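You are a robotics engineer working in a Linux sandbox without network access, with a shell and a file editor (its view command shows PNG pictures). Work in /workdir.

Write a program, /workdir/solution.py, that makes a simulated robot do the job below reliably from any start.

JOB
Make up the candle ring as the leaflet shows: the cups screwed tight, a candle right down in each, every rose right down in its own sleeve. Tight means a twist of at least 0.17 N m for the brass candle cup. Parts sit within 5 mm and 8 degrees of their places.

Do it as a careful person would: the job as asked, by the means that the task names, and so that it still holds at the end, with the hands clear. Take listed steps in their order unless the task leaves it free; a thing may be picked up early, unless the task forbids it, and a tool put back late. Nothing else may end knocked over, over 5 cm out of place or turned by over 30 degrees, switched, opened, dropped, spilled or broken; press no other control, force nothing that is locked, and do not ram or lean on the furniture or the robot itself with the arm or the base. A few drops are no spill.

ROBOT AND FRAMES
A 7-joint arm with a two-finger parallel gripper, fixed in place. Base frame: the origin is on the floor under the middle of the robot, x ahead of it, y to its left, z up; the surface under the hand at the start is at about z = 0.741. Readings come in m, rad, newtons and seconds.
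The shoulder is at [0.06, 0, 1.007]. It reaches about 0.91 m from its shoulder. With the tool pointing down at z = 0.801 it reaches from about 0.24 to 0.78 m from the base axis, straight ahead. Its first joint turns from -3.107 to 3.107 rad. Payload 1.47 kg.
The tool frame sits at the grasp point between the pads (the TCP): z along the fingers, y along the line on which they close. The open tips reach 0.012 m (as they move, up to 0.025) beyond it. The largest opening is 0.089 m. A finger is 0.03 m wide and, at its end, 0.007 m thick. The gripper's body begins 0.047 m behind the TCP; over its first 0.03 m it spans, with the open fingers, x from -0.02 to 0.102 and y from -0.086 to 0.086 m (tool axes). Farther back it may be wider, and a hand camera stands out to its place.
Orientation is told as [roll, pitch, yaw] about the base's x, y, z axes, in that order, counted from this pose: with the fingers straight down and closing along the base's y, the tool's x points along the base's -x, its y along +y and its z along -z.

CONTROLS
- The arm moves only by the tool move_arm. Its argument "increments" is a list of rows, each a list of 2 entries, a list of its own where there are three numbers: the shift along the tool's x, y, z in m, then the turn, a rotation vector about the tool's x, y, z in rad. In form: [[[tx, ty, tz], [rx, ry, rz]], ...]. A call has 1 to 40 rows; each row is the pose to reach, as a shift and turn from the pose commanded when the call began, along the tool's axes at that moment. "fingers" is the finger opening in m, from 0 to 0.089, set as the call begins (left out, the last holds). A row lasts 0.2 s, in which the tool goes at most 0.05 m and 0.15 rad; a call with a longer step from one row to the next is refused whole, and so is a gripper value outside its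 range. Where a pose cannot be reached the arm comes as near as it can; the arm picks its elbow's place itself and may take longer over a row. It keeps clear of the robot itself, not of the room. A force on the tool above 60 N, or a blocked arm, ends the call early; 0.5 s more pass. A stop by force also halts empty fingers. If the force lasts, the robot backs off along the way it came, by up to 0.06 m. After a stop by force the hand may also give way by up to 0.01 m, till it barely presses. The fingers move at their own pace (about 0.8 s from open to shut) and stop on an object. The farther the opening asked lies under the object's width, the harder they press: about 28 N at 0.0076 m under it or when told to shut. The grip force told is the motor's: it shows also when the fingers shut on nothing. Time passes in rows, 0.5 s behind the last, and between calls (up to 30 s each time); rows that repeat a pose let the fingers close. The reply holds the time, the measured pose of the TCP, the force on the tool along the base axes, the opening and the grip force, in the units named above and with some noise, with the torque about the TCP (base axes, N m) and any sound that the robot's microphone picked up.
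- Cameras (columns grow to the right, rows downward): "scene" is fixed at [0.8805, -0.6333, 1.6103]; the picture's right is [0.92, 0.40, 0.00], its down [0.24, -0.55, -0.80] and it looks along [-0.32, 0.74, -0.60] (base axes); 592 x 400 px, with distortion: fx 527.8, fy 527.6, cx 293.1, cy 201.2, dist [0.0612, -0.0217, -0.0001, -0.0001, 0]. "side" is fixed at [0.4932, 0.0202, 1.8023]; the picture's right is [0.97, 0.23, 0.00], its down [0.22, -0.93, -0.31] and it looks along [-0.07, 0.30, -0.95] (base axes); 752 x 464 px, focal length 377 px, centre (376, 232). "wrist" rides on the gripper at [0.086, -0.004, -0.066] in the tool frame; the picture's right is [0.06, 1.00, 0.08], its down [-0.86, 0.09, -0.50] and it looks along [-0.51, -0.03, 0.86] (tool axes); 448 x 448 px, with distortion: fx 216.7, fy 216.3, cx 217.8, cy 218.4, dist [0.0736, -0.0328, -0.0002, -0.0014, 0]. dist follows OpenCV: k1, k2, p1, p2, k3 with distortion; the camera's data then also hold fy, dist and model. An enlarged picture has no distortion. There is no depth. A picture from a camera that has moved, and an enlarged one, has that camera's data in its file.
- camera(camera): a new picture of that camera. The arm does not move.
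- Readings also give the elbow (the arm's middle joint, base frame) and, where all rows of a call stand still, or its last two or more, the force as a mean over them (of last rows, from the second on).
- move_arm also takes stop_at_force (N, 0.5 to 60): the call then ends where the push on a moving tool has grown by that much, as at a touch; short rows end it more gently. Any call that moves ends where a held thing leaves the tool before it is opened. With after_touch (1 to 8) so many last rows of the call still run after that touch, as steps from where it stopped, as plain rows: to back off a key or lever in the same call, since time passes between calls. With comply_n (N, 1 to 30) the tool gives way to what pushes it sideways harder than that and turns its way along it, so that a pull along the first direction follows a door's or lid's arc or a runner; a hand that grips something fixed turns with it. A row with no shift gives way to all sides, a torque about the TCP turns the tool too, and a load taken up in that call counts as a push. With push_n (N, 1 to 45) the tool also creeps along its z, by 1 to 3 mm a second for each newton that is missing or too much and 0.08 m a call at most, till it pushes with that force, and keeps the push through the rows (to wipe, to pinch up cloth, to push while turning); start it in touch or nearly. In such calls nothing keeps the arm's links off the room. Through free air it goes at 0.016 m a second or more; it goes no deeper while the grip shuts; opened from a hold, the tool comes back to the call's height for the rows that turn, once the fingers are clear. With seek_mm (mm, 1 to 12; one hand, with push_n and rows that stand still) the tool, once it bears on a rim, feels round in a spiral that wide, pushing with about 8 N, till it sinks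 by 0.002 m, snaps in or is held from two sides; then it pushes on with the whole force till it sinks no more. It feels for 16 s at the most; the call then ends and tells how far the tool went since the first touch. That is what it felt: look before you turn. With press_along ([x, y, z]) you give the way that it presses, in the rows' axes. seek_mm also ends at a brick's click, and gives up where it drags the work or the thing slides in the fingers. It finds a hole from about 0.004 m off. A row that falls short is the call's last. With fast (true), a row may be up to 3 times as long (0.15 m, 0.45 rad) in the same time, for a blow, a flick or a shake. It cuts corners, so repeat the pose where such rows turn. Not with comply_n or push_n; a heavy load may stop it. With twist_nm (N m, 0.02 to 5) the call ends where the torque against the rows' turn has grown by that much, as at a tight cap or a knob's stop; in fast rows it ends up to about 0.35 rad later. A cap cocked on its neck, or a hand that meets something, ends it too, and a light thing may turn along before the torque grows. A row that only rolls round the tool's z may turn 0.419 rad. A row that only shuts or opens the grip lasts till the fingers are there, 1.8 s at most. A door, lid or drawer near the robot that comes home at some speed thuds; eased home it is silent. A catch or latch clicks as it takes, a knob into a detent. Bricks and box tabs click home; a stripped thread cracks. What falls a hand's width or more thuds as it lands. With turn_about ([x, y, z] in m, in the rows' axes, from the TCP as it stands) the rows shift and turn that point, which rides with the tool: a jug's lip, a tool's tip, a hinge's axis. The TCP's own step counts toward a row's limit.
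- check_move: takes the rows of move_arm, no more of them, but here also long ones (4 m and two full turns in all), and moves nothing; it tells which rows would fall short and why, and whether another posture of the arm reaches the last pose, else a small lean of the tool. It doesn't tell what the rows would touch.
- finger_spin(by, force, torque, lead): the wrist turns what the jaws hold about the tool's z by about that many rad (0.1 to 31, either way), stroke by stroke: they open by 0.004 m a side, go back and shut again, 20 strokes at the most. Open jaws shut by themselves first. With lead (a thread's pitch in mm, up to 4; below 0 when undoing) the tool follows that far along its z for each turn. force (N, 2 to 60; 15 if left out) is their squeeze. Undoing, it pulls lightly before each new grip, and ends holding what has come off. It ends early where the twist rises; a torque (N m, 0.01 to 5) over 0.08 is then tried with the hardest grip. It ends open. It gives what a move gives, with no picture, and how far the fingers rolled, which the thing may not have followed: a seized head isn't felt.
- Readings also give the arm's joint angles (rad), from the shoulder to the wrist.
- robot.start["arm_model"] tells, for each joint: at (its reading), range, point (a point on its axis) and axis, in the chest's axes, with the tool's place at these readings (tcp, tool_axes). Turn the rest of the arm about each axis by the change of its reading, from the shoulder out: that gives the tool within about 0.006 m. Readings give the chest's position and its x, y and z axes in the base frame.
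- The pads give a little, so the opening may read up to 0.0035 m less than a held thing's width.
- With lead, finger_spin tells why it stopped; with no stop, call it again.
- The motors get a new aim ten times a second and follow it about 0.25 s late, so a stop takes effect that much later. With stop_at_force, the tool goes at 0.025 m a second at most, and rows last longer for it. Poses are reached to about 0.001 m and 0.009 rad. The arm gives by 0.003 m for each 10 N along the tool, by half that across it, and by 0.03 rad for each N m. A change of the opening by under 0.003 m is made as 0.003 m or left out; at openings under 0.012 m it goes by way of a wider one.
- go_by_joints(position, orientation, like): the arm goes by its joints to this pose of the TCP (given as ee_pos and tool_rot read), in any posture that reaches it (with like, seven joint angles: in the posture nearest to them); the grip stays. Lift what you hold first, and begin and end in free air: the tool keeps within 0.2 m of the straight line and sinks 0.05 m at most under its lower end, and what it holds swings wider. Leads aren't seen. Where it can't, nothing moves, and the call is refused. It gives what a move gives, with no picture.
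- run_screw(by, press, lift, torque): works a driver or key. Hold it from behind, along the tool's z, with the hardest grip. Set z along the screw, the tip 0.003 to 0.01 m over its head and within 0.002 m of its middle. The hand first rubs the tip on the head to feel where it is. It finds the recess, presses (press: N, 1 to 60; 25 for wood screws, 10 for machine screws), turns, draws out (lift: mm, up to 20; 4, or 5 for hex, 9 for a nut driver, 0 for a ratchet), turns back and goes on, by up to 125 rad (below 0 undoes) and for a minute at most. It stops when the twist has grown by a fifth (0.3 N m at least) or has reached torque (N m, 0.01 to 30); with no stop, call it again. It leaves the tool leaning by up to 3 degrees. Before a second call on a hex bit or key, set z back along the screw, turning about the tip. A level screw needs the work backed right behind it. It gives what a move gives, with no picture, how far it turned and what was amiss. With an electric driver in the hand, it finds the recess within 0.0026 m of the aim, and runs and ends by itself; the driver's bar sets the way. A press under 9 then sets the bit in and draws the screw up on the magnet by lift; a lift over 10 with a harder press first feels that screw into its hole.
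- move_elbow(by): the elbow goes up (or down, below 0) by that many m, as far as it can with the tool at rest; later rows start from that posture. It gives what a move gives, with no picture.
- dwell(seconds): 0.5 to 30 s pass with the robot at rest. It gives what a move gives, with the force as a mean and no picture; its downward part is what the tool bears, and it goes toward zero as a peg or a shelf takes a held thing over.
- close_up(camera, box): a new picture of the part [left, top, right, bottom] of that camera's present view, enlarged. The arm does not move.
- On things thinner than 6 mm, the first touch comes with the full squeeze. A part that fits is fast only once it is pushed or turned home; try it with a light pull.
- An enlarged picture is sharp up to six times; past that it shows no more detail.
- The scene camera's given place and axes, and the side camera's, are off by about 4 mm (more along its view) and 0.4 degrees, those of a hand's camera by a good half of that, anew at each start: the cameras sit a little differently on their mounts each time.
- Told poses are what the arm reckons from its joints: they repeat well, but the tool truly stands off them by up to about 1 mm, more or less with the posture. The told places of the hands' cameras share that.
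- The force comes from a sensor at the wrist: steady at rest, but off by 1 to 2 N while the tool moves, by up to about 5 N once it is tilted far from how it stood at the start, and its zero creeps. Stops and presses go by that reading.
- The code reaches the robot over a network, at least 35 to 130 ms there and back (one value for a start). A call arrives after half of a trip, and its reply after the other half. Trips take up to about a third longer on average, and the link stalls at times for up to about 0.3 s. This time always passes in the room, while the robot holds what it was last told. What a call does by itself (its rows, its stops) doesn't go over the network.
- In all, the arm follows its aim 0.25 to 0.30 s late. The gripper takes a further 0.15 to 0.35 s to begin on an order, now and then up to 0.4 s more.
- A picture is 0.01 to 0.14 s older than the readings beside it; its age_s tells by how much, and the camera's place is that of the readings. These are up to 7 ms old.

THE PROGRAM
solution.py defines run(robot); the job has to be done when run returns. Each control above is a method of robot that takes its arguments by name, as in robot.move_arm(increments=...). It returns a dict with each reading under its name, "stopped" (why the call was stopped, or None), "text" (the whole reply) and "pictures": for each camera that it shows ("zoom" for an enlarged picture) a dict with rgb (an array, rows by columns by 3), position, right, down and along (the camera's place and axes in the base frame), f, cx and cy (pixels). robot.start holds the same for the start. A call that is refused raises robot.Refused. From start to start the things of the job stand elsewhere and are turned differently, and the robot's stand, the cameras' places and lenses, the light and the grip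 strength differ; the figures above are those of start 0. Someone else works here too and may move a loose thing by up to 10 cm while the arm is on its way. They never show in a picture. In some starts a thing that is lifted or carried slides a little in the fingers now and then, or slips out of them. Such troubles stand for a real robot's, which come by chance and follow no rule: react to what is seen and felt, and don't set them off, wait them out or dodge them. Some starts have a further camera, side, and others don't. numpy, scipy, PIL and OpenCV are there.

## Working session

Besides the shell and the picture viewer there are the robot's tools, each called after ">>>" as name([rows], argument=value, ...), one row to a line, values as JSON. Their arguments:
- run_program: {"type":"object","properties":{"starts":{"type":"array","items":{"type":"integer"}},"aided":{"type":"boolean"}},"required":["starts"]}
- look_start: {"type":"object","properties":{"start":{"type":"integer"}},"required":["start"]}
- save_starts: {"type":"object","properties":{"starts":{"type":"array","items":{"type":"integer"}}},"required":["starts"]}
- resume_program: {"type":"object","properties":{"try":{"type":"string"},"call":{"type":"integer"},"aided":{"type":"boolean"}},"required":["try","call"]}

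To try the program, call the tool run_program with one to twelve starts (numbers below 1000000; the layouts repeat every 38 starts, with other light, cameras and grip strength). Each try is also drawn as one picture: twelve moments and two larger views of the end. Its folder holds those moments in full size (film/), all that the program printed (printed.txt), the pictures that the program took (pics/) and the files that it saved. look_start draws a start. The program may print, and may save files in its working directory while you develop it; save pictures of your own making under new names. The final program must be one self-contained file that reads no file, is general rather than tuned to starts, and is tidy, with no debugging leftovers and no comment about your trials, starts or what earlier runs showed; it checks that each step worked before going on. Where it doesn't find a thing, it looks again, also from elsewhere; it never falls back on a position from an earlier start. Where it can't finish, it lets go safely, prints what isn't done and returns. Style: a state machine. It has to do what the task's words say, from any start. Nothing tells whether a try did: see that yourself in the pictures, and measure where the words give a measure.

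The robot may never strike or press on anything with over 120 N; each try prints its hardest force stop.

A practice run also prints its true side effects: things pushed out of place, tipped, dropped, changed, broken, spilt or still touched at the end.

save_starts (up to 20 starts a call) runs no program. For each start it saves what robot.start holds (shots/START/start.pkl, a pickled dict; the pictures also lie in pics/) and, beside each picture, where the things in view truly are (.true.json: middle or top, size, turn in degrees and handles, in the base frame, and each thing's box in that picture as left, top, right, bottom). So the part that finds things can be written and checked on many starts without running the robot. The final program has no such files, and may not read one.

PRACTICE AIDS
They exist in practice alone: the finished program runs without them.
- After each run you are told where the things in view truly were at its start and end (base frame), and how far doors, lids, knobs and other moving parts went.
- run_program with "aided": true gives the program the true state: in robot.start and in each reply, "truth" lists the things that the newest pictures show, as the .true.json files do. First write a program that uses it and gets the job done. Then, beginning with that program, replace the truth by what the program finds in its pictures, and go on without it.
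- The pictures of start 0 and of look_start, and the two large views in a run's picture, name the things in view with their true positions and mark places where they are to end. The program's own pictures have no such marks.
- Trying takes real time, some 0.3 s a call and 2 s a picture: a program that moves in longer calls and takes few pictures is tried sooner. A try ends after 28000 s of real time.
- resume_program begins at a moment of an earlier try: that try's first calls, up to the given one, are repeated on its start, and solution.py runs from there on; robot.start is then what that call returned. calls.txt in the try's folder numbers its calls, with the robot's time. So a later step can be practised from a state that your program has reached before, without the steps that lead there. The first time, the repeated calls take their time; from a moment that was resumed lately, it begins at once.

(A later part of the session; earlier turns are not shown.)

View /workdir/v/m.png

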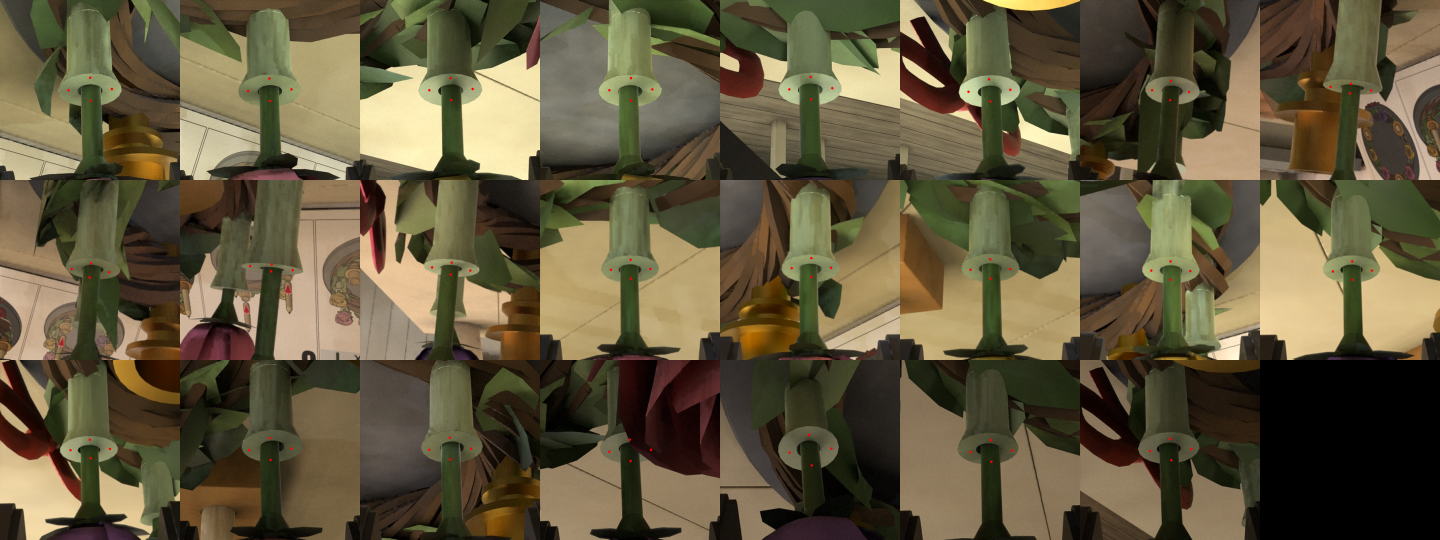

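```bash
cd /workdir && ls src dev runs | head -100 && grep -n "0.55" src/*.py
```

```text
dev:
base0.py
base1.py
cl.py
collect.py
dips.py
drop.py
e1.py
ed.py
hook.py
l.sh
lib.py
r.sh
s.sh
spy.py
stats_.py
t1.py
t10.py
t11.py
t12.py
t13.py
t14.py
t15.py
t16.py
t2.py
t3.py
t4.py
t5.py
t6.py
t7.py
t8.py
w.py

runs:
010_start0
011_start0
012_start0
012_start1
013_start0
013_start10
013_start11
013_start12
013_start16
013_start17
013_start2
013_start3
013_start4
013_start6
013_start7
013_start9
014_start17
015_start10
015_start12
015_start13
015_start2
015_start3
015_start4
015_start5
015_start7
015_start8
015_start9
016_start0
017_start1
017_start11
018_start1
018_start11
019_start11
020_start11
021_start11
022_start2
022_start7
023_start3
023_start8
024_start3
025_start0
025_start2
025_start3
025_start4
025_start5
025_start6
026_start2
026_start4
026_start7
026_start8

src:
10_geometry.py
20_arm.py
30_outline.py
40_ring.py
50_parts.py
60_room.py
65_leaflet.py
70_scout.py
80_planner.py
90_job.py
src/20_arm.py:49:        self.low[3] = 0.55
src/40_ring.py:40:        return ramp(red + blue, 0.35, 0.55) * ramp(red, -0.03, 0.05) * ramp(blue - 1.3 * red, -0.05, 0.05)
src/40_ring.py:54:        return ramp(np.abs(red), 0.3, 0.15) * ramp(np.abs(blue), 0.55, 0.3)
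src/40_ring.py:81:    grid = lattice(view.on_level(view.middle, level), 0.55, step)
src/50_parts.py:144:    CENTRE, MOUTH, ENTRY, REST = 0.02, 0.0643, 0.0065, 0.0555
src/50_parts.py:285:            aside = 0.0055 * self.wide * unit(np.cross(axes, toward))[:, None]
src/50_parts.py:325:        if near < 0.55 * min(left, right):
```

```bash
cd /workdir && sed -n 300,335p src/50_parts.py && sed -i 's/near < 0.55 \* min(left, right)/near < 0.4 * min(left, right)/' src/50_parts.py && ./mk.sh && cat mk.sh && cat dev/s.sh && wc -l solution.py
```

```text
        feet = self.centre[2] - axes[:, 2] * self.CENTRE * self.tall - self.ring.table
        unsupported = ramp(-feet, 0.003, 0.008) + ramp(feet, 0.003, 0.008) * ramp(axes[:, 2], 0.5, 0.8)
        scores = self.stem_scores(views, axes) - 0.06 * unsupported
        if scores.max() < 0.04:
            return 0.0
        self.put(self.centre, axes[scores.argmax()])
        return self.refine(views, [0.0015] * 3 + [0.1] * 3, 0.003)

    def spot(self, view):
        core = lattice(self.centre, 0.009 * self.wide, 0.001, *across(unit(self.centre - view.eye)))
        other_colour = (1 - self.colour(view.sample(core))) * view.shows(core)
        stem = self.stem_scores([view], self.axis[None])[0]
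        if stem < -0.02 and abs(self.axis[2]) < 0.9:
            return None
        return self.centre if other_colour.mean() < 0.15 + np.clip(stem, 0.0, 0.4) else self.patch(view, 0.01)

    def measure_in_hand(self, view, tool):
        axes = turn(np.outer(np.linspace(-0.4, 0.4, 41), np.cross(self.axis, tool[:, 1]))) @ self.axis
        guess = axes[np.argmax(self.stem_scores([view], axes) - norm(axes - self.axis) ** 2)]
        return self.refine([view], [0.001, 0.001, 0.001, 0.05, 0.02, 0.05], 0.012, tool, guess)

    def beside(self, view, mouth):
        """Whether the lowered stem passes behind a sleeve (1) or before it (-1), by what it covers of the flange."""
        spots = mouth + 0.0058 * self.wide * heading(bearing(mouth - view.eye) + round_about(4))
        far, left, near, right = view.sample(spots[None])[0, :, 2] + 5
        if near < 0.55 * min(left, right):
            return -1
        return int(far > 0.75 * max(left, near, right))


def vote(views, points, images):
    """The mean that the views' images have where they show these tables of points."""
    total, count = 0.0, 0.5
    for view, image in zip(views, images):
        shown = np.all([view.shows(table) for table in points], 0)
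        total = total + shown * np.min([view.sample(table, image) for table in points], 0)
#!/bin/bash
# mk.sh [state pickle]  : dev build;  mk.sh final : clean build
cd /workdir; rm -f dev/resume.txt
if [ "$1" = final ]; then cat src/*.py > solution.py; else cat src/*.py dev/spy.py dev/hook.py > solution.py; [ -n "$1" ] && realpath $1 > dev/resume.txt; fi
python -c "import ast;ast.parse(open('/workdir/solution.py').read())"
#!/bin/bash
# s.sh run... : only what is out of the ordinary
for r in "$@"; do echo "== $r"; python - $r <<'P'
import sys,re
L=open(f'/workdir/runs/{sys.argv[1]}/log.txt').read().split('\n'); last=None; tw=[]
for l in L:
    l=l.replace(' degrees from the bow','').replace(' the ',' ')
    if ' pick ' in l and l.startswith('['): last=l; continue
    m=re.search(r'dip sunk (\S+) -> (\S+) of (\S+)',l)
    if m and abs(float(m[2])-float(m[3]))<2.5: continue
    m=re.search(r'seen \d+ \D+ ([\d.]+) ',l)
    if m and float(m[1])>=0.8: continue
    m=re.search(r'hold ([\d.]+) \[(.*?)\]',l)
    if m and float(m[1])>=0.7 and max(abs(float(x)) for x in m[2].split())<5: continue
    m=re.search(r'ring \[.*?\] \[(.*?)\] (\S+)',l)
    if m and max(abs(float(x)) for x in m[1].split())<2 and abs(float(m[2]))<1.5: continue
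    if 'twists' in l: tw.append(l.split(' idle')[0].split()[-2:]); continue
    if re.search(r' turned | plan | icons | recover |ring motion|steps \[',l) or not l: continue
    if last and not l.startswith('['): print(last); last=None
    print(re.sub(' +',' ',l)[:150])
print('twists',*['/'.join(t) for t in tw])
P
done
2377 solution.py
```

>>> run_program(starts=[1,9,10,11,12,13], aided=true)

```text
start 1: the program ran to its end; ended at 1080 s after 679 calls; force stops 0; side effects: none; picture: runs/027_start1/film.png
truly, at the start (base frame, m): vine candle ring middle [0.474, 0.271, 0.837], turned -49.0 degrees; cream taper candle middle [0.684, 0.181, 0.87], turned 0.0 degrees; cream taper candle middle [0.721, 0.104, 0.87], turned 41.0 degrees; cream taper candle middle [0.757, 0.027, 0.87], turned -130.0 degrees; pink rose pick middle [0.046, 0.453, 0.834], turned 139.0 degrees; yellow rose pick middle [0.164, 0.366, 0.834], turned -12.0 degrees; purple rose pick middle [0.322, 0.632, 0.834], turned -162.0 degrees; purple rose pick middle [0.106, 0.544, 0.834], turned 147.0 degrees; yellow rose pick middle [0.206, 0.262, 0.834], turned -139.0 degrees; pink rose pick middle [0.276, 0.524, 0.834], turned -48.0 degrees; brass candle cup middle [0.444, 0.031, 0.819], turned -83.0 degrees; brass candle cup middle [0.55, 0.005, 0.819], turned 127.0 degrees; brass candle cup middle [0.653, -0.093, 0.819], turned 66.0 degrees
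truly, at the end (base frame, m): vine candle ring middle [0.475, 0.27, 0.837], turned -49.0 degrees; cream taper candle middle [0.498, 0.154, 0.931], turned 0.0 degrees; cream taper candle middle [0.567, 0.35, 0.931], turned 72.0 degrees; cream taper candle middle [0.363, 0.311, 0.931], turned 169.0 degrees; pink rose pick middle [0.595, 0.272, 0.882], turned 19.0 degrees; yellow rose pick middle [0.415, 0.375, 0.882], turned 78.0 degrees; purple rose pick middle [0.418, 0.166, 0.882], turned 63.0 degrees; purple rose pick middle [0.365, 0.23, 0.882], turned 87.0 degrees; yellow rose pick middle [0.569, 0.195, 0.882], turned 56.0 degrees; pink rose pick middle [0.496, 0.389, 0.882], turned -78.0 degrees; brass candle cup middle [0.567, 0.349, 0.875], turned -21.0 degrees; brass candle cup middle [0.498, 0.154, 0.875], turned 175.0 degrees; brass candle cup middle [0.363, 0.311, 0.875], turned 145.0 degrees; candle block middle [0.721, 0.104, 0.815], turned -64.0 degrees

start 9: the program ran to its end; ended at 1293 s after 869 calls; force stops 0; side effects: none; picture: runs/027_start9/film.png
truly, at the start (base frame, m): vine candle ring middle [0.527, 0.04, 0.776], turned 93.0 degrees; cream taper candle middle [0.712, -0.152, 0.808], turned 155.0 degrees; cream taper candle middle [0.696, -0.225, 0.808], turned 117.0 degrees; cream taper candle middle [0.68, -0.298, 0.808], turned -80.0 degrees; pink rose pick middle [0.362, 0.274, 0.773], turned -5.0 degrees; yellow rose pick middle [0.632, 0.437, 0.773], turned 158.0 degrees; purple rose pick middle [0.35, 0.486, 0.773], turned -179.0 degrees; purple rose pick middle [0.354, 0.39, 0.773], turned 161.0 degrees; yellow rose pick middle [0.421, 0.26, 0.779], turned 168.0 degrees; pink rose pick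 middle [0.593, 0.259, 0.773], turned 40.0 degrees; brass candle cup middle [0.469, -0.162, 0.759], turned 61.0 degrees; brass candle cup middle [0.451, -0.236, 0.759], turned 47.0 degrees; brass candle cup middle [0.6, -0.499, 0.759], turned -18.0 degrees; rose pick block middle [0.472, 0.333, 0.755], turned -95.0 degrees
truly, at the end (base frame, m): vine candle ring middle [0.527, 0.039, 0.776], turned 93.0 degrees; cream taper candle middle [0.712, -0.152, 0.808], turned 155.0 degrees; cream taper candle middle [0.696, -0.225, 0.808], turned 117.0 degrees; cream taper candle middle [0.68, -0.298, 0.808], turned -80.0 degrees; pink rose pick middle [0.45, -0.032, 0.82], turned -65.0 degrees; yellow rose pick middle [0.5, 0.141, 0.82], turned 38.0 degrees; purple rose pick middle [0.35, 0.486, 0.773], turned -179.0 degrees; purple rose pick middle [0.354, 0.39, 0.773], turned 161.0 degrees; yellow rose pick middle [0.421, 0.26, 0.779], turned 168.0 degrees; pink rose pick middle [0.442, 0.103, 0.82], turned 115.0 degrees; brass candle cup middle [0.573, 0.133, 0.813], turned -154.0 degrees; brass candle cup middle [0.421, 0.033, 0.813], turned -168.0 degrees; brass candle cup middle [0.583, -0.049, 0.813], turned 7.0 degrees; rose pick block middle [0.472, 0.333, 0.755], turned -95.0 degrees; bath salts jar middle [0.728, 0.373, 0.794], turned -149.0 degrees

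start 10: the program ran to its end; ended at 1405 s after 943 calls; force stops 0; side effects: none; picture: runs/027_start10/film.png
truly, at the start (base frame, m): vine candle ring middle [0.419, -0.119, 0.718], turned -108.0 degrees; cream taper candle middle [0.428, -0.312, 0.748], turned 133.0 degrees; cream taper candle middle [0.433, -0.377, 0.748], turned -89.0 degrees; cream taper candle middle [0.438, -0.443, 0.748], turned 72.0 degrees; pink rose pick middle [0.327, 0.311, 0.701], turned -1.0 degrees; yellow rose pick middle [0.298, 0.148, 0.701], turned 35.0 degrees; purple rose pick middle [0.501, 0.108, 0.701], turned 89.0 degrees; purple rose pick middle [0.24, -0.071, 0.701], turned 168.0 degrees; yellow rose pick middle [0.246, 0.073, 0.701], turned -83.0 degrees; pink rose pick middle [0.515, 0.233, 0.701], turned -170.0 degrees; brass candle cup middle [0.273, -0.294, 0.701], turned 12.0 degrees; brass candle cup middle [0.329, -0.296, 0.701], turned -138.0 degrees; brass candle cup middle [0.35, -0.392, 0.701], turned -20.0 degrees; candle ring leaflet middle [0.675, -0.163, 0.821], turned -87.0 degrees; rose pick block middle [0.383, 0.141, 0.697], turned -94.0 degrees; candle block middle [0.433, -0.377, 0.698], turned -86.0 degrees
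truly, at the end (base frame, m): vine candle ring middle [0.418, -0.119, 0.718], turned -108.0 degrees; cream taper candle middle [0.351, -0.181, 0.806], turned 147.0 degrees; cream taper candle middle [0.507, -0.148, 0.806], turned -60.0 degrees; cream taper candle middle [0.4, -0.03, 0.806], turned 117.0 degrees; pink rose pick middle [0.467, -0.199, 0.76], turned 105.0 degrees; yellow rose pick middle [0.407, -0.211, 0.76], turned 15.0 degrees; purple rose pick middle [0.347, -0.063, 0.76], turned 1.0 degrees; purple rose pick middle [0.327, -0.122, 0.76], turned 179.0 degrees; yellow rose pick middle [0.463, -0.039, 0.76], turned -59.0 degrees; pink rose pick middle [0.503, -0.085, 0.76], turned -15.0 degrees; brass candle cup middle [0.35, -0.181, 0.753], turned 76.0 degrees; brass candle cup middle [0.506, -0.148, 0.753], turned -91.0 degrees; brass candle cup middle [0.4, -0.03, 0.753], turned 58.0 degrees; candle ring leaflet middle [0.675, -0.163, 0.821], turned -87.0 degrees; rose pick block middle [0.383, 0.141, 0.697], turned -94.0 degrees; candle block middle [0.433, -0.377, 0.698], turned -86.0 degrees

start 11: the program ran to its end; ended at 1729 s after 1043 calls; force stops 0; side effects: none; picture: runs/027_start11/film.png
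truly, at the start (base frame, m): vine candle ring middle [0.482, 0.27, 0.705], turned -62.0 degrees; cream taper candle middle [0.695, 0.121, 0.74], turned 26.0 degrees; cream taper candle middle [0.723, 0.054, 0.74], turned 128.0 degrees; cream taper candle middle [0.752, -0.013, 0.74], turned -133.0 degrees; pink rose pick middle [0.287, 0.677, 0.685], turned 127.0 degrees; yellow rose pick middle [0.117, 0.481, 0.685], turned -119.0 degrees; purple rose pick middle [0.433, 0.457, 0.685], turned -21.0 degrees; purple rose pick middle [0.397, 0.589, 0.685], turned 45.0 degrees; yellow rose pick middle [0.241, 0.319, 0.685], turned -51.0 degrees; pink rose pick middle [0.195, 0.426, 0.685], turned -80.0 degrees; brass candle cup middle [0.535, 0.07, 0.686], turned 72.0 degrees; brass candle cup middle [0.501, -0.036, 0.686], turned -65.0 degrees; brass candle cup middle [0.572, -0.045, 0.686], turned 46.0 degrees; candle block middle [0.723, 0.054, 0.682], turned -67.0 degrees; word block middle [0.918, -0.016, 0.733], turned 69.0 degrees
truly, at the end (base frame, m): vine candle ring middle [0.482, 0.27, 0.705], turned -62.0 degrees; cream taper candle middle [0.479, 0.169, 0.805], turned 42.0 degrees; cream taper candle middle [0.574, 0.318, 0.805], turned 158.0 degrees; cream taper candle middle [0.397, 0.326, 0.805], turned -83.0 degrees; pink rose pick middle [0.522, 0.364, 0.753], turned 165.0 degrees; yellow rose pick middle [0.544, 0.189, 0.753], turned -65.0 degrees; purple rose pick middle [0.414, 0.194, 0.753], turned 165.0 degrees; purple rose pick middle [0.383, 0.256, 0.753], turned -150.0 degrees; yellow rose pick middle [0.453, 0.366, 0.753], turned 30.0 degrees; pink rose pick middle [0.582, 0.249, 0.753], turned 52.0 degrees; brass candle cup middle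 [0.479, 0.168, 0.745], turned -90.0 degrees; brass candle cup middle [0.574, 0.317, 0.745], turned 152.0 degrees; brass candle cup middle [0.397, 0.325, 0.745], turned -81.0 degrees; candle block middle [0.723, 0.054, 0.682], turned -67.0 degrees

start 12: the program ran to its end; ended at 1261 s after 856 calls; force stops 0; side effects: none; picture: runs/027_start12/film.png
truly, at the start (base frame, m): vine candle ring middle [0.42, -0.172, 0.737], turned -103.0 degrees; cream taper candle middle [0.404, -0.394, 0.77], turned -131.0 degrees; cream taper candle middle [0.393, -0.474, 0.77], turned 21.0 degrees; cream taper candle middle [0.381, -0.554, 0.77], turned -64.0 degrees; pink rose pick middle [0.325, 0.147, 0.733], turned -130.0 degrees; purple rose pick middle [0.254, 0.001, 0.733], turned 163.0 degrees; yellow rose pick middle [0.619, 0.05, 0.733], turned 46.0 degrees; yellow rose pick middle [0.232, -0.15, 0.733], turned -60.0 degrees; purple rose pick middle [0.362, 0.258, 0.733], turned 132.0 degrees; pink rose pick middle [0.46, 0.292, 0.733], turned 131.0 degrees; brass candle cup middle [0.29, -0.377, 0.719], turned 83.0 degrees; brass candle cup middle [0.254, -0.429, 0.719], turned 94.0 degrees; brass candle cup middle [0.252, -0.515, 0.719], turned 61.0 degrees; rose pick block middle [0.439, 0.117, 0.714], turned -103.0 degrees; terracotta pot middle [0.621, 0.197, 0.746], turned -40.0 degrees; candle ring leaflet middle [0.75, -0.211, 0.834], turned -110.0 degrees
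truly, at the end (base frame, m): vine candle ring middle [0.419, -0.171, 0.737], turned -103.0 degrees; cream taper candle middle [0.344, -0.255, 0.832], turned -131.0 degrees; cream taper candle middle [0.532, -0.197, 0.832], turned 50.0 degrees; cream taper candle middle [0.387, -0.064, 0.832], turned -20.0 degrees; pink rose pick middle [0.489, -0.262, 0.782], turned 117.0 degrees; purple rose pick middle [0.463, -0.068, 0.783], turned 164.0 degrees; yellow rose pick middle [0.309, -0.186, 0.782], turned 136.0 degrees; yellow rose pick middle [0.327, -0.111, 0.783], turned -121.0 degrees; purple rose pick middle [0.416, -0.285, 0.782], turned 27.0 degrees; pink rose pick middle [0.522, -0.12, 0.783], turned 86.0 degrees; brass candle cup middle [0.344, -0.255, 0.775], turned 65.0 degrees; brass candle cup middle [0.531, -0.196, 0.775], turned 106.0 degrees; brass candle cup middle [0.387, -0.063, 0.775], turned 13.0 degrees; candle ring leaflet middle [0.75, -0.211, 0.834], turned -110.0 degrees; tumbler middle [0.55, -0.502, 0.746], turned 177.0 degrees; candle block middle [0.393, -0.474, 0.715], turned -98.0 degrees

start 13: the program ran to its end; ended at 1378 s after 865 calls; force stops 0; side effects: none; picture: runs/027_start13/film.png
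truly, at the start (base frame, m): vine candle ring middle [0.349, 0.291, 0.688], turned -59.0 degrees; cream taper candle middle [0.52, 0.183, 0.717], turned 99.0 degrees; cream taper candle middle [0.569, 0.135, 0.717], turned 46.0 degrees; cream taper candle middle [0.617, 0.087, 0.717], turned -111.0 degrees; pink rose pick middle [-0.044, 0.458, 0.685], turned 63.0 degrees; yellow rose pick middle [0.144, 0.541, 0.685], turned -145.0 degrees; purple rose pick middle [0.034, 0.533, 0.685], turned -161.0 degrees; purple rose pick middle [0.285, 0.485, 0.685], turned 75.0 degrees; yellow rose pick middle [0.12, 0.315, 0.685], turned -38.0 degrees; pink rose pick middle [0.239, 0.54, 0.685], turned 129.0 degrees; brass candle cup middle [0.297, 0.127, 0.673], turned -114.0 degrees; brass candle cup middle [0.398, 0.06, 0.673], turned -65.0 degrees; brass candle cup middle [0.551, -0.02, 0.673], turned -61.0 degrees; boxwood topiary middle [0.625, 0.272, 0.72], turned 117.0 degrees; candle ring leaflet middle [0.448, 0.583, 0.773], turned -39.0 degrees; candle block middle [0.569, 0.135, 0.669], turned -45.0 degrees
truly, at the end (base frame, m): vine candle ring middle [0.349, 0.29, 0.688], turned -59.0 degrees; cream taper candle middle [0.429, 0.064, 0.665], turned -133.0 degrees; cream taper candle middle [0.569, 0.135, 0.717], turned 46.0 degrees; cream taper candle middle [0.617, 0.087, 0.717], turned -111.0 degrees; pink rose pick middle [0.381, 0.381, 0.728], turned -13.0 degrees; yellow rose pick middle [0.413, 0.221, 0.728], turned -160.0 degrees; purple rose pick middle [0.29, 0.215, 0.728], turned -71.0 degrees; purple rose pick middle [0.258, 0.273, 0.728], turned 45.0 degrees; yellow rose pick middle [0.317, 0.379, 0.728], turned -97.0 degrees; pink rose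 pick middle [0.445, 0.275, 0.728], turned 99.0 degrees; brass candle cup middle [0.432, 0.34, 0.722], turned -104.0 degrees; brass candle cup middle [0.267, 0.337, 0.722], turned -23.0 degrees; brass candle cup middle [0.352, 0.196, 0.722], turned -34.0 degrees; candle block middle [0.569, 0.135, 0.669], turned -45.0 degrees; boxwood topiary middle [0.625, 0.272, 0.72], turned 117.0 degrees; bath salts jar middle [0.782, 0.032, 0.704], turned 88.0 degrees
```

```bash
cd /workdir && dev/s.sh 027_start1 027_start9 027_start10 027_start11 027_start12 027_start13
```

```text
== 027_start1
[27 survey 25s] None
 steps ('cup', 'pink rose', 'yellow rose', 'purple rose', 'candle') ['purple rose', 'yellow rose', 'pink rose', 'pink rose', 'yellow rose', 'purple ro
 seen 139 pink rose 0.76 [0.2766 0.5237 0.8555] [0. 0.01 1. ]
 seen 151 purple rose 0.76 [0.1061 0.5442 0.8546] [-0. 0.02 1. ]
[327 pick 480s] cup at 300 slant 0 cost 0.59
 ring [260 300 260 340 300] [2.1 0. 1. ] 0.05 res 1.0
[412 pick 627s] pink rose at 140 slant 30 cost 0.66
 ring [140 180 140 180] [-2.3 -1. 0.5] 0.14 res 0.9
[522 pick 768s] purple rose at 20 slant 30 cost 0.45
 ring [ 20 340 60 20 340 60] [0.4 2.8 0.4] 0.2 res 0.8
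[644 pick 917s] candle at 300 slant 10 cost 0.85
 ring [300 60 300] [ 2. -0.2 0.2] 0.18 res 0.7
[671 review 954s] None
[679 finish 962s] None
The candle ring is made up.
twists 32/30 43/44 47/45
== 027_start9
[25 survey 23s] None
 steps ('cup', 'pink rose', 'yellow rose', 'purple rose', 'candle') ['purple rose', 'yellow rose', 'pink rose', 'pink rose', 'yellow rose', 'purple ro
 seen 114 yellow rose 0.0 [0.4206 0.2598 0.7986] [0. 0. 1.]
 seen 139 yellow rose 0.0 [0.5738 0.1297 0.789 ] [0. 0. 1.]
 seen 148 yellow rose 0.0 [ 0.5858 -0.0443 0.789 ] [0. 0. 1.]
[491 pick 679s] yellow rose at 100 slant 30 cost 0.88
choose: no loose yellow rose was found
[519 survey 709s] yellow rose at 260
 seen 570 yellow rose 0.0 [0.4198 0.2598 0.7987] [0. 0. 1.]
choose: no loose yellow rose was found
[570 survey 781s] yellow rose at 260
 seen 619 yellow rose 0.0 [0.4195 0.2596 0.7981] [0. 0. 1.]
choose: no loose yellow rose was found
[619 survey 851s] yellow rose at 260
 seen 669 yellow rose 0.0 [0.4206 0.2601 0.7987] [0. 0. 1.]
choose: no loose yellow rose was found
[669 survey 920s] yellow rose at 260
 seen 719 yellow rose 0.0 [0.42 0.2596 0.7985] [0. 0. 1.]
choose: no loose yellow rose was found
[719 survey 990s] yellow rose at 260
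 seen 768 yellow rose 0.0 [0.4205 0.26 0.7986] [0. 0. 1.]
choose: no loose yellow rose was found
[768 survey 1056s] yellow rose at 260
 seen 818 yellow rose 0.0 [0.4201 0.2598 0.7986] [0. 0. 1.]
choose: no loose yellow rose was found
[818 survey 1124s] yellow rose at 260
 seen 868 yellow rose 0.0 [0.42 0.26 0.7989] [0. 0. 1.]
choose: no loose yellow rose was found
[868 give_up 1186s] yellow rose at 260
[869 finish 1190s] yellow rose at 260
Not done: yellow rose at 260; purple rose at 20; purple rose at 340; candle at 60; candle at 180; candle at 300
twists 49/47 37/36 43/42
== 027_start10
[31 survey 30s] None
 steps ('cup', 'pink rose', 'yellow rose', 'purple rose', 'candle') ['purple rose', 'yellow rose', 'pink rose', 'pink rose', 'yellow rose', 'purple ro
[328 pick 449s] cup at 300 slant 0 cost 0.47
 ring [260 340 300 260 300] [-2.9 1.1 -1.4] 0.42 res 1.0
[408 pick 581s] pink rose at 140 slant 45 cost 3.28
 ring [140 220 180 100 140 220 180] [ 2. -1.3 -0.5] 0.29 res 0.9
[465 pick 643s] yellow rose at 100 slant 35 cost 5.08
 ring [260 340 60 300] [-1.1 -2. 1.2] 0.08 res 0.8
[501 lay_down 697s] yellow rose at 260
[509 survey 710s] yellow rose at 260
[560 pick 783s] yellow rose at 260 slant 40 cost 2.89
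 ring [ 20 260 340 60 180 300 20 260 340 60 300] [ 0.3 2. -0.8] -0.26 res 0.9
 ring [ 20 60 300] [1.4 2. 0.8] -0.08 res 0.6
[590 pick 821s] purple rose at 20 slant 55 cost 3.87
 ring [ 20 340 300 20 340 60 300] [-2.5 -0.1 -1.1] -0.05 res 1.0
[628 lay_down 877s] purple rose at 340
[633 survey 884s] purple rose at 340
[620 pick 863s] purple rose at 340 slant -90 cost 0.84
 seen 686 purple rose 0.0 [0.5022 0.0835 0.7184] [0. 0. 1.]
choose: no loose purple rose was found
[686 survey 965s] purple rose at 340
[742 lay_down 1052s] purple rose at 340
[747 survey 1060s] purple rose at 340
[922 review 1259s] None
[930 finish 1265s] None
[891 pick 1232s] candle at 300 slant 0 cost 0.50
The candle ring is made up.
twists 36/38 38/37 34/33
== 027_start11
[31 survey 29s] None
 steps ('cup', 'pink rose', 'yellow rose', 'purple rose', 'candle') ['purple rose', 'yellow rose', 'pink rose', 'pink rose', 'yellow rose', 'purple ro
[168 pick 217s] cup at 60 slant 0 cost 0.59
 ring [ 20 60 300 20 100 60] [-0.7 1.7 2.3] 0.06 res 1.3
 ring [20 60] [-1.1 2.8 -2.1] 1.11 res 0.6
 ring [ 20 100 60] [ 2.1 -1.2 0.2] -1.25 res 0.9
[270 pick 393s] cup at 180 slant 0 cost 0.55
 ring [220 180 100 220 180] [-1.2 -2.5 1.6] -0.16 res 1.9
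 dip sunk 4.5 -> 4.5 of 7.2 off [-0.1 -0. ]
 ring [100 140 220 180] [-0.5 -3.3 -1.8] 0.03 res 1.9
[350 pick 545s] cup at 300 slant 0 cost 0.56
 ring [260 300 260 300] [3.7 0.9 1.3] -0.1 res 1.9
 ring [260 340 300] [-0.4 -2.9 -1.6] 0.16 res 1.9
[436 pick 709s] pink rose at 140 slant 45 cost 3.14
 ring [100 140 180 100 140 180] [-5.6 2.1 1.3] 0.46 res 1.4
[474 lay_down 769s] pink rose at 220
[482 survey 782s] pink rose at 220
[533 pick 854s] pink rose at 220 slant 45 cost 2.26
 ring [220 260 180 220 260 180] [ 1.4 -4.3 0.9] -0.56 res 0.9
[559 pick 890s] yellow rose at 100 slant 40 cost 2.16
 ring [ 20 100 60 20 100 340 60] [1.7 5.1 0.8] 0.11 res 1.8
 dip sunk -0.6 -> -0.6 of 25.9 off [0. 0.7]
 dip sunk -0.1 -> -0.1 of 25.9 off [-0.5 -0. ]
 seek [ -1.7 -1.1 -26.4] sight [-0.76 -0.47 -0.44] sunk 26.3
[595 pick 934s] yellow rose at 260 slant 55 cost 4.08
 dip sunk -0.9 -> -0.9 of 25.9 off [ 0.4 -0.2]
 dip sunk -0.4 -> -0.4 of 25.9 off [-0. -0.1]
 seek [ 2.8 -2.3 -26.4] sight [ 0.71 -0.67 -0.21] sunk 26.0
[625 pick 982s] purple rose at 20 slant 40 cost 3.50
 hold 0.82 [ 0. -5.8 -0.2] [-0.65 0.08 -0.76] 0.038
 ring [ 20 60 20 340 60] [0.5 4.4 0.1] 0.57 res 1.5
 hold 0.64 [-0.7 -1.8 -0.1] [-0.64 0.04 -0.76] 0.038
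 dip sunk -0.2 -> -0.2 of 25.9 off [0.4 0.4]
 dip sunk -0.0 -> -0.0 of 25.9 off [0.2 0.5]
 seek [ 8.7 7.5 -35.7] sight [-0.48 -0.78 -0.42] sunk 35.7
press_home: purple rose went 36 mm down, not 26 mm
 hold 0.77 [-0.3 8.3 -0.3] [-0.64 -0.09 -0.76] 0.038
 hold 0.55 [-0.6 -0.7 0. ] [-0.64 -0.06 -0.77] 0.038
 ring [ 20 340 60 300 20 340 60 300] [ 1.6 -3.3 0.3] -0.35 res 1.7
 hold 0.68 [-1.1 0.7 -0.1] [-0.63 -0.05 -0.77] 0.038
 dip sunk -1.4 -> -1.4 of 25.9 off [0.4 0.1]
 dip sunk -0.2 -> -0.2 of 25.9 off [ 0.1 -0.2]
 seek [ 4.7 -2.8 -27.4] sight [-0.79 0.46 -0.41] sunk 27.2
 ring [340 300] [-4. 2.1 -1.2] -0.73 res 0.3
 NOT SHOWN 689 purple rose
let_go: purple rose did not stay in its seat
[689 survey 1066s] purple rose at 20
[751 lay_down 1161s] purple rose at 20
[759 survey 1171s] purple rose at 20
[847 lay_down 1275s] purple rose at 340
[855 survey 1285s] purple rose at 340
[974 pick 1424s] candle at 180 slant 0 cost 0.68
 ring [180 180] [-1.6 -2.5 -0.3] -0.51 res 1.6
 dip sunk 21.7 -> 21.7 of 24.2 off [0.6 0.2]
[1003 pick 1455s] candle at 300 slant 0 cost 0.55
 ring [300 300] [ 2.4 -1.3 0.1] -0.08 res 1.6
[1028 review 1484s] None
[1036 finish 1492s] None
The candle ring is made up.
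twists 34/33 35/32 29/29
== 027_start12
[25 survey 25s] None
 steps ('cup', 'pink rose', 'purple rose', 'yellow rose', 'candle') ['yellow rose', 'purple rose', 'pink rose', 'pink rose', 'purple rose', 'yellow ro
 seen 135 yellow rose 0.45 [ 0.2311 -0.1512 0.7574] [ 0. -0.17 0.99]
 seen 142 yellow rose 0.0 [ 0.3842 -0.0636 0.7488] [0. 0. 1.]
 seen 148 yellow rose 0.0 [ 0.3422 -0.2556 0.7558] [0. 0. 1.]
 seen 155 yellow rose 0.0 [ 0.5342 -0.1956 0.7488] [0. 0. 1.]
[538 pick 731s] yellow rose at 20 slant 30 cost 0.62
choose: no loose yellow rose was found
[568 survey 762s] yellow rose at 340
[617 pick 839s] yellow rose at 340 slant 20 cost 1.16
pick: hand met something on its way down to yellow rose
[626 survey 849s] yellow rose at 340
[676 pick 917s] yellow rose at 340 slant 10 cost 1.72
pick: hand met something on its way down to yellow rose
[683 survey 925s] yellow rose at 340
 seen 733 yellow rose 0.79 [ 0.2315 -0.1508 0.7551] [ 0.01 -0.01 1. ]
[840 review 1123s] None
[811 pick 1091s] candle at 300 slant 0 cost 0.61
 NOT SHOWN 848 candle
[848 finish 1130s] None
The candle ring is made up.
twists 44/42 38/38 35/35
== 027_start13
[23 survey 24s] None
 steps ('cup', 'pink rose', 'yellow rose', 'purple rose', 'candle') ['purple rose', 'yellow rose', 'pink rose', 'pink rose', 'yellow rose', 'purple ro
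 seen 103 yellow rose 0.0 [0.1433 0.5402 0.7026] [0. 0. 1.]
 seen 109 yellow rose 0.0 [0.1207 0.3141 0.7029] [0. 0. 1.]
 seen 143 pink rose 0.0 [-0.0442 0.4588 0.7031] [0. 0. 1.]
 seen 149 pink rose 0.7 [0.2479 0.2284 0.6797] [-0.16 0.14 -0.98]
[505 pick 742s] pink rose at 220 slant -140 cost 5.51
 NOT SHOWN 510 pink rose
pick: pink rose is no longer where it was
[510 survey 748s] pink rose at 220
 seen 562 yellow rose 0.0 [0.1211 0.3138 0.7029] [0. 0. 1.]
 seen 568 yellow rose 0.66 [0.1439 0.5383 0.7026] [-0.01 -0.03 1. ]
[604 pick 880s] yellow rose at 100 slant 20 cost 1.32
 ring [ 20 100 340 60 100 60] [-0.9 -2.1 -0.6] 0.38 res 1.3
choose: no loose yellow rose was found
[631 survey 912s] yellow rose at 260
 seen 682 yellow rose 0.77 [0.1174 0.3159 0.7026] [ 0. -0. 1.]
[682 pick 988s] yellow rose at 260 slant 30 cost 0.32
 ring [260 300 260 300] [ 0.3 3. -0.2] 0.43 res 0.8
[771 pick 1090s] candle at 60 slant 0 cost 0.60
 hold 0.92 [ 6.1 -0.2 3.8] [-0.01 0.01 -1. ] 0.0177
 hold 0.85 [ 6. -1. 3.4] [-0.1 0.02 -1. ] 0.0177
insert: candle is not seen as it should sit in fingers
 hold 0.78 [7.5 3. 3.2] [-0.34 0.04 -0.94] 0.0177
line_up: candle is not seen as it should sit in fingers
[807 lay_down 1126s] candle at 60
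lay_down: candle did not meet table
[812 lay_down 1135s] candle at 60
lay_down: candle did not meet table
[817 lay_down 1148s] candle at 60
lay_down: candle did not meet table
[822 lay_down 1158s] candle at 60
lay_down: candle did not meet table
[827 lay_down 1168s] candle at 60
lay_down: candle did not meet table
[833 lay_down 1182s] candle at 60
lay_down: candle did not meet table
[838 lay_down 1192s] candle at 60
lay_down: candle did not meet table
[844 lay_down 1204s] candle at 60
lay_down: candle did not meet table
[849 lay_down 1214s] candle at 60
lay_down: candle did not meet table
[854 lay_down 1223s] candle at 60
lay_down: candle did not meet table
[857 give_up 1229s] candle at 60
[860 finish 1233s] candle at 60
Not done: candle at 60; candle at 180; candle at 300
twists 36/34 33/29 34/29
```

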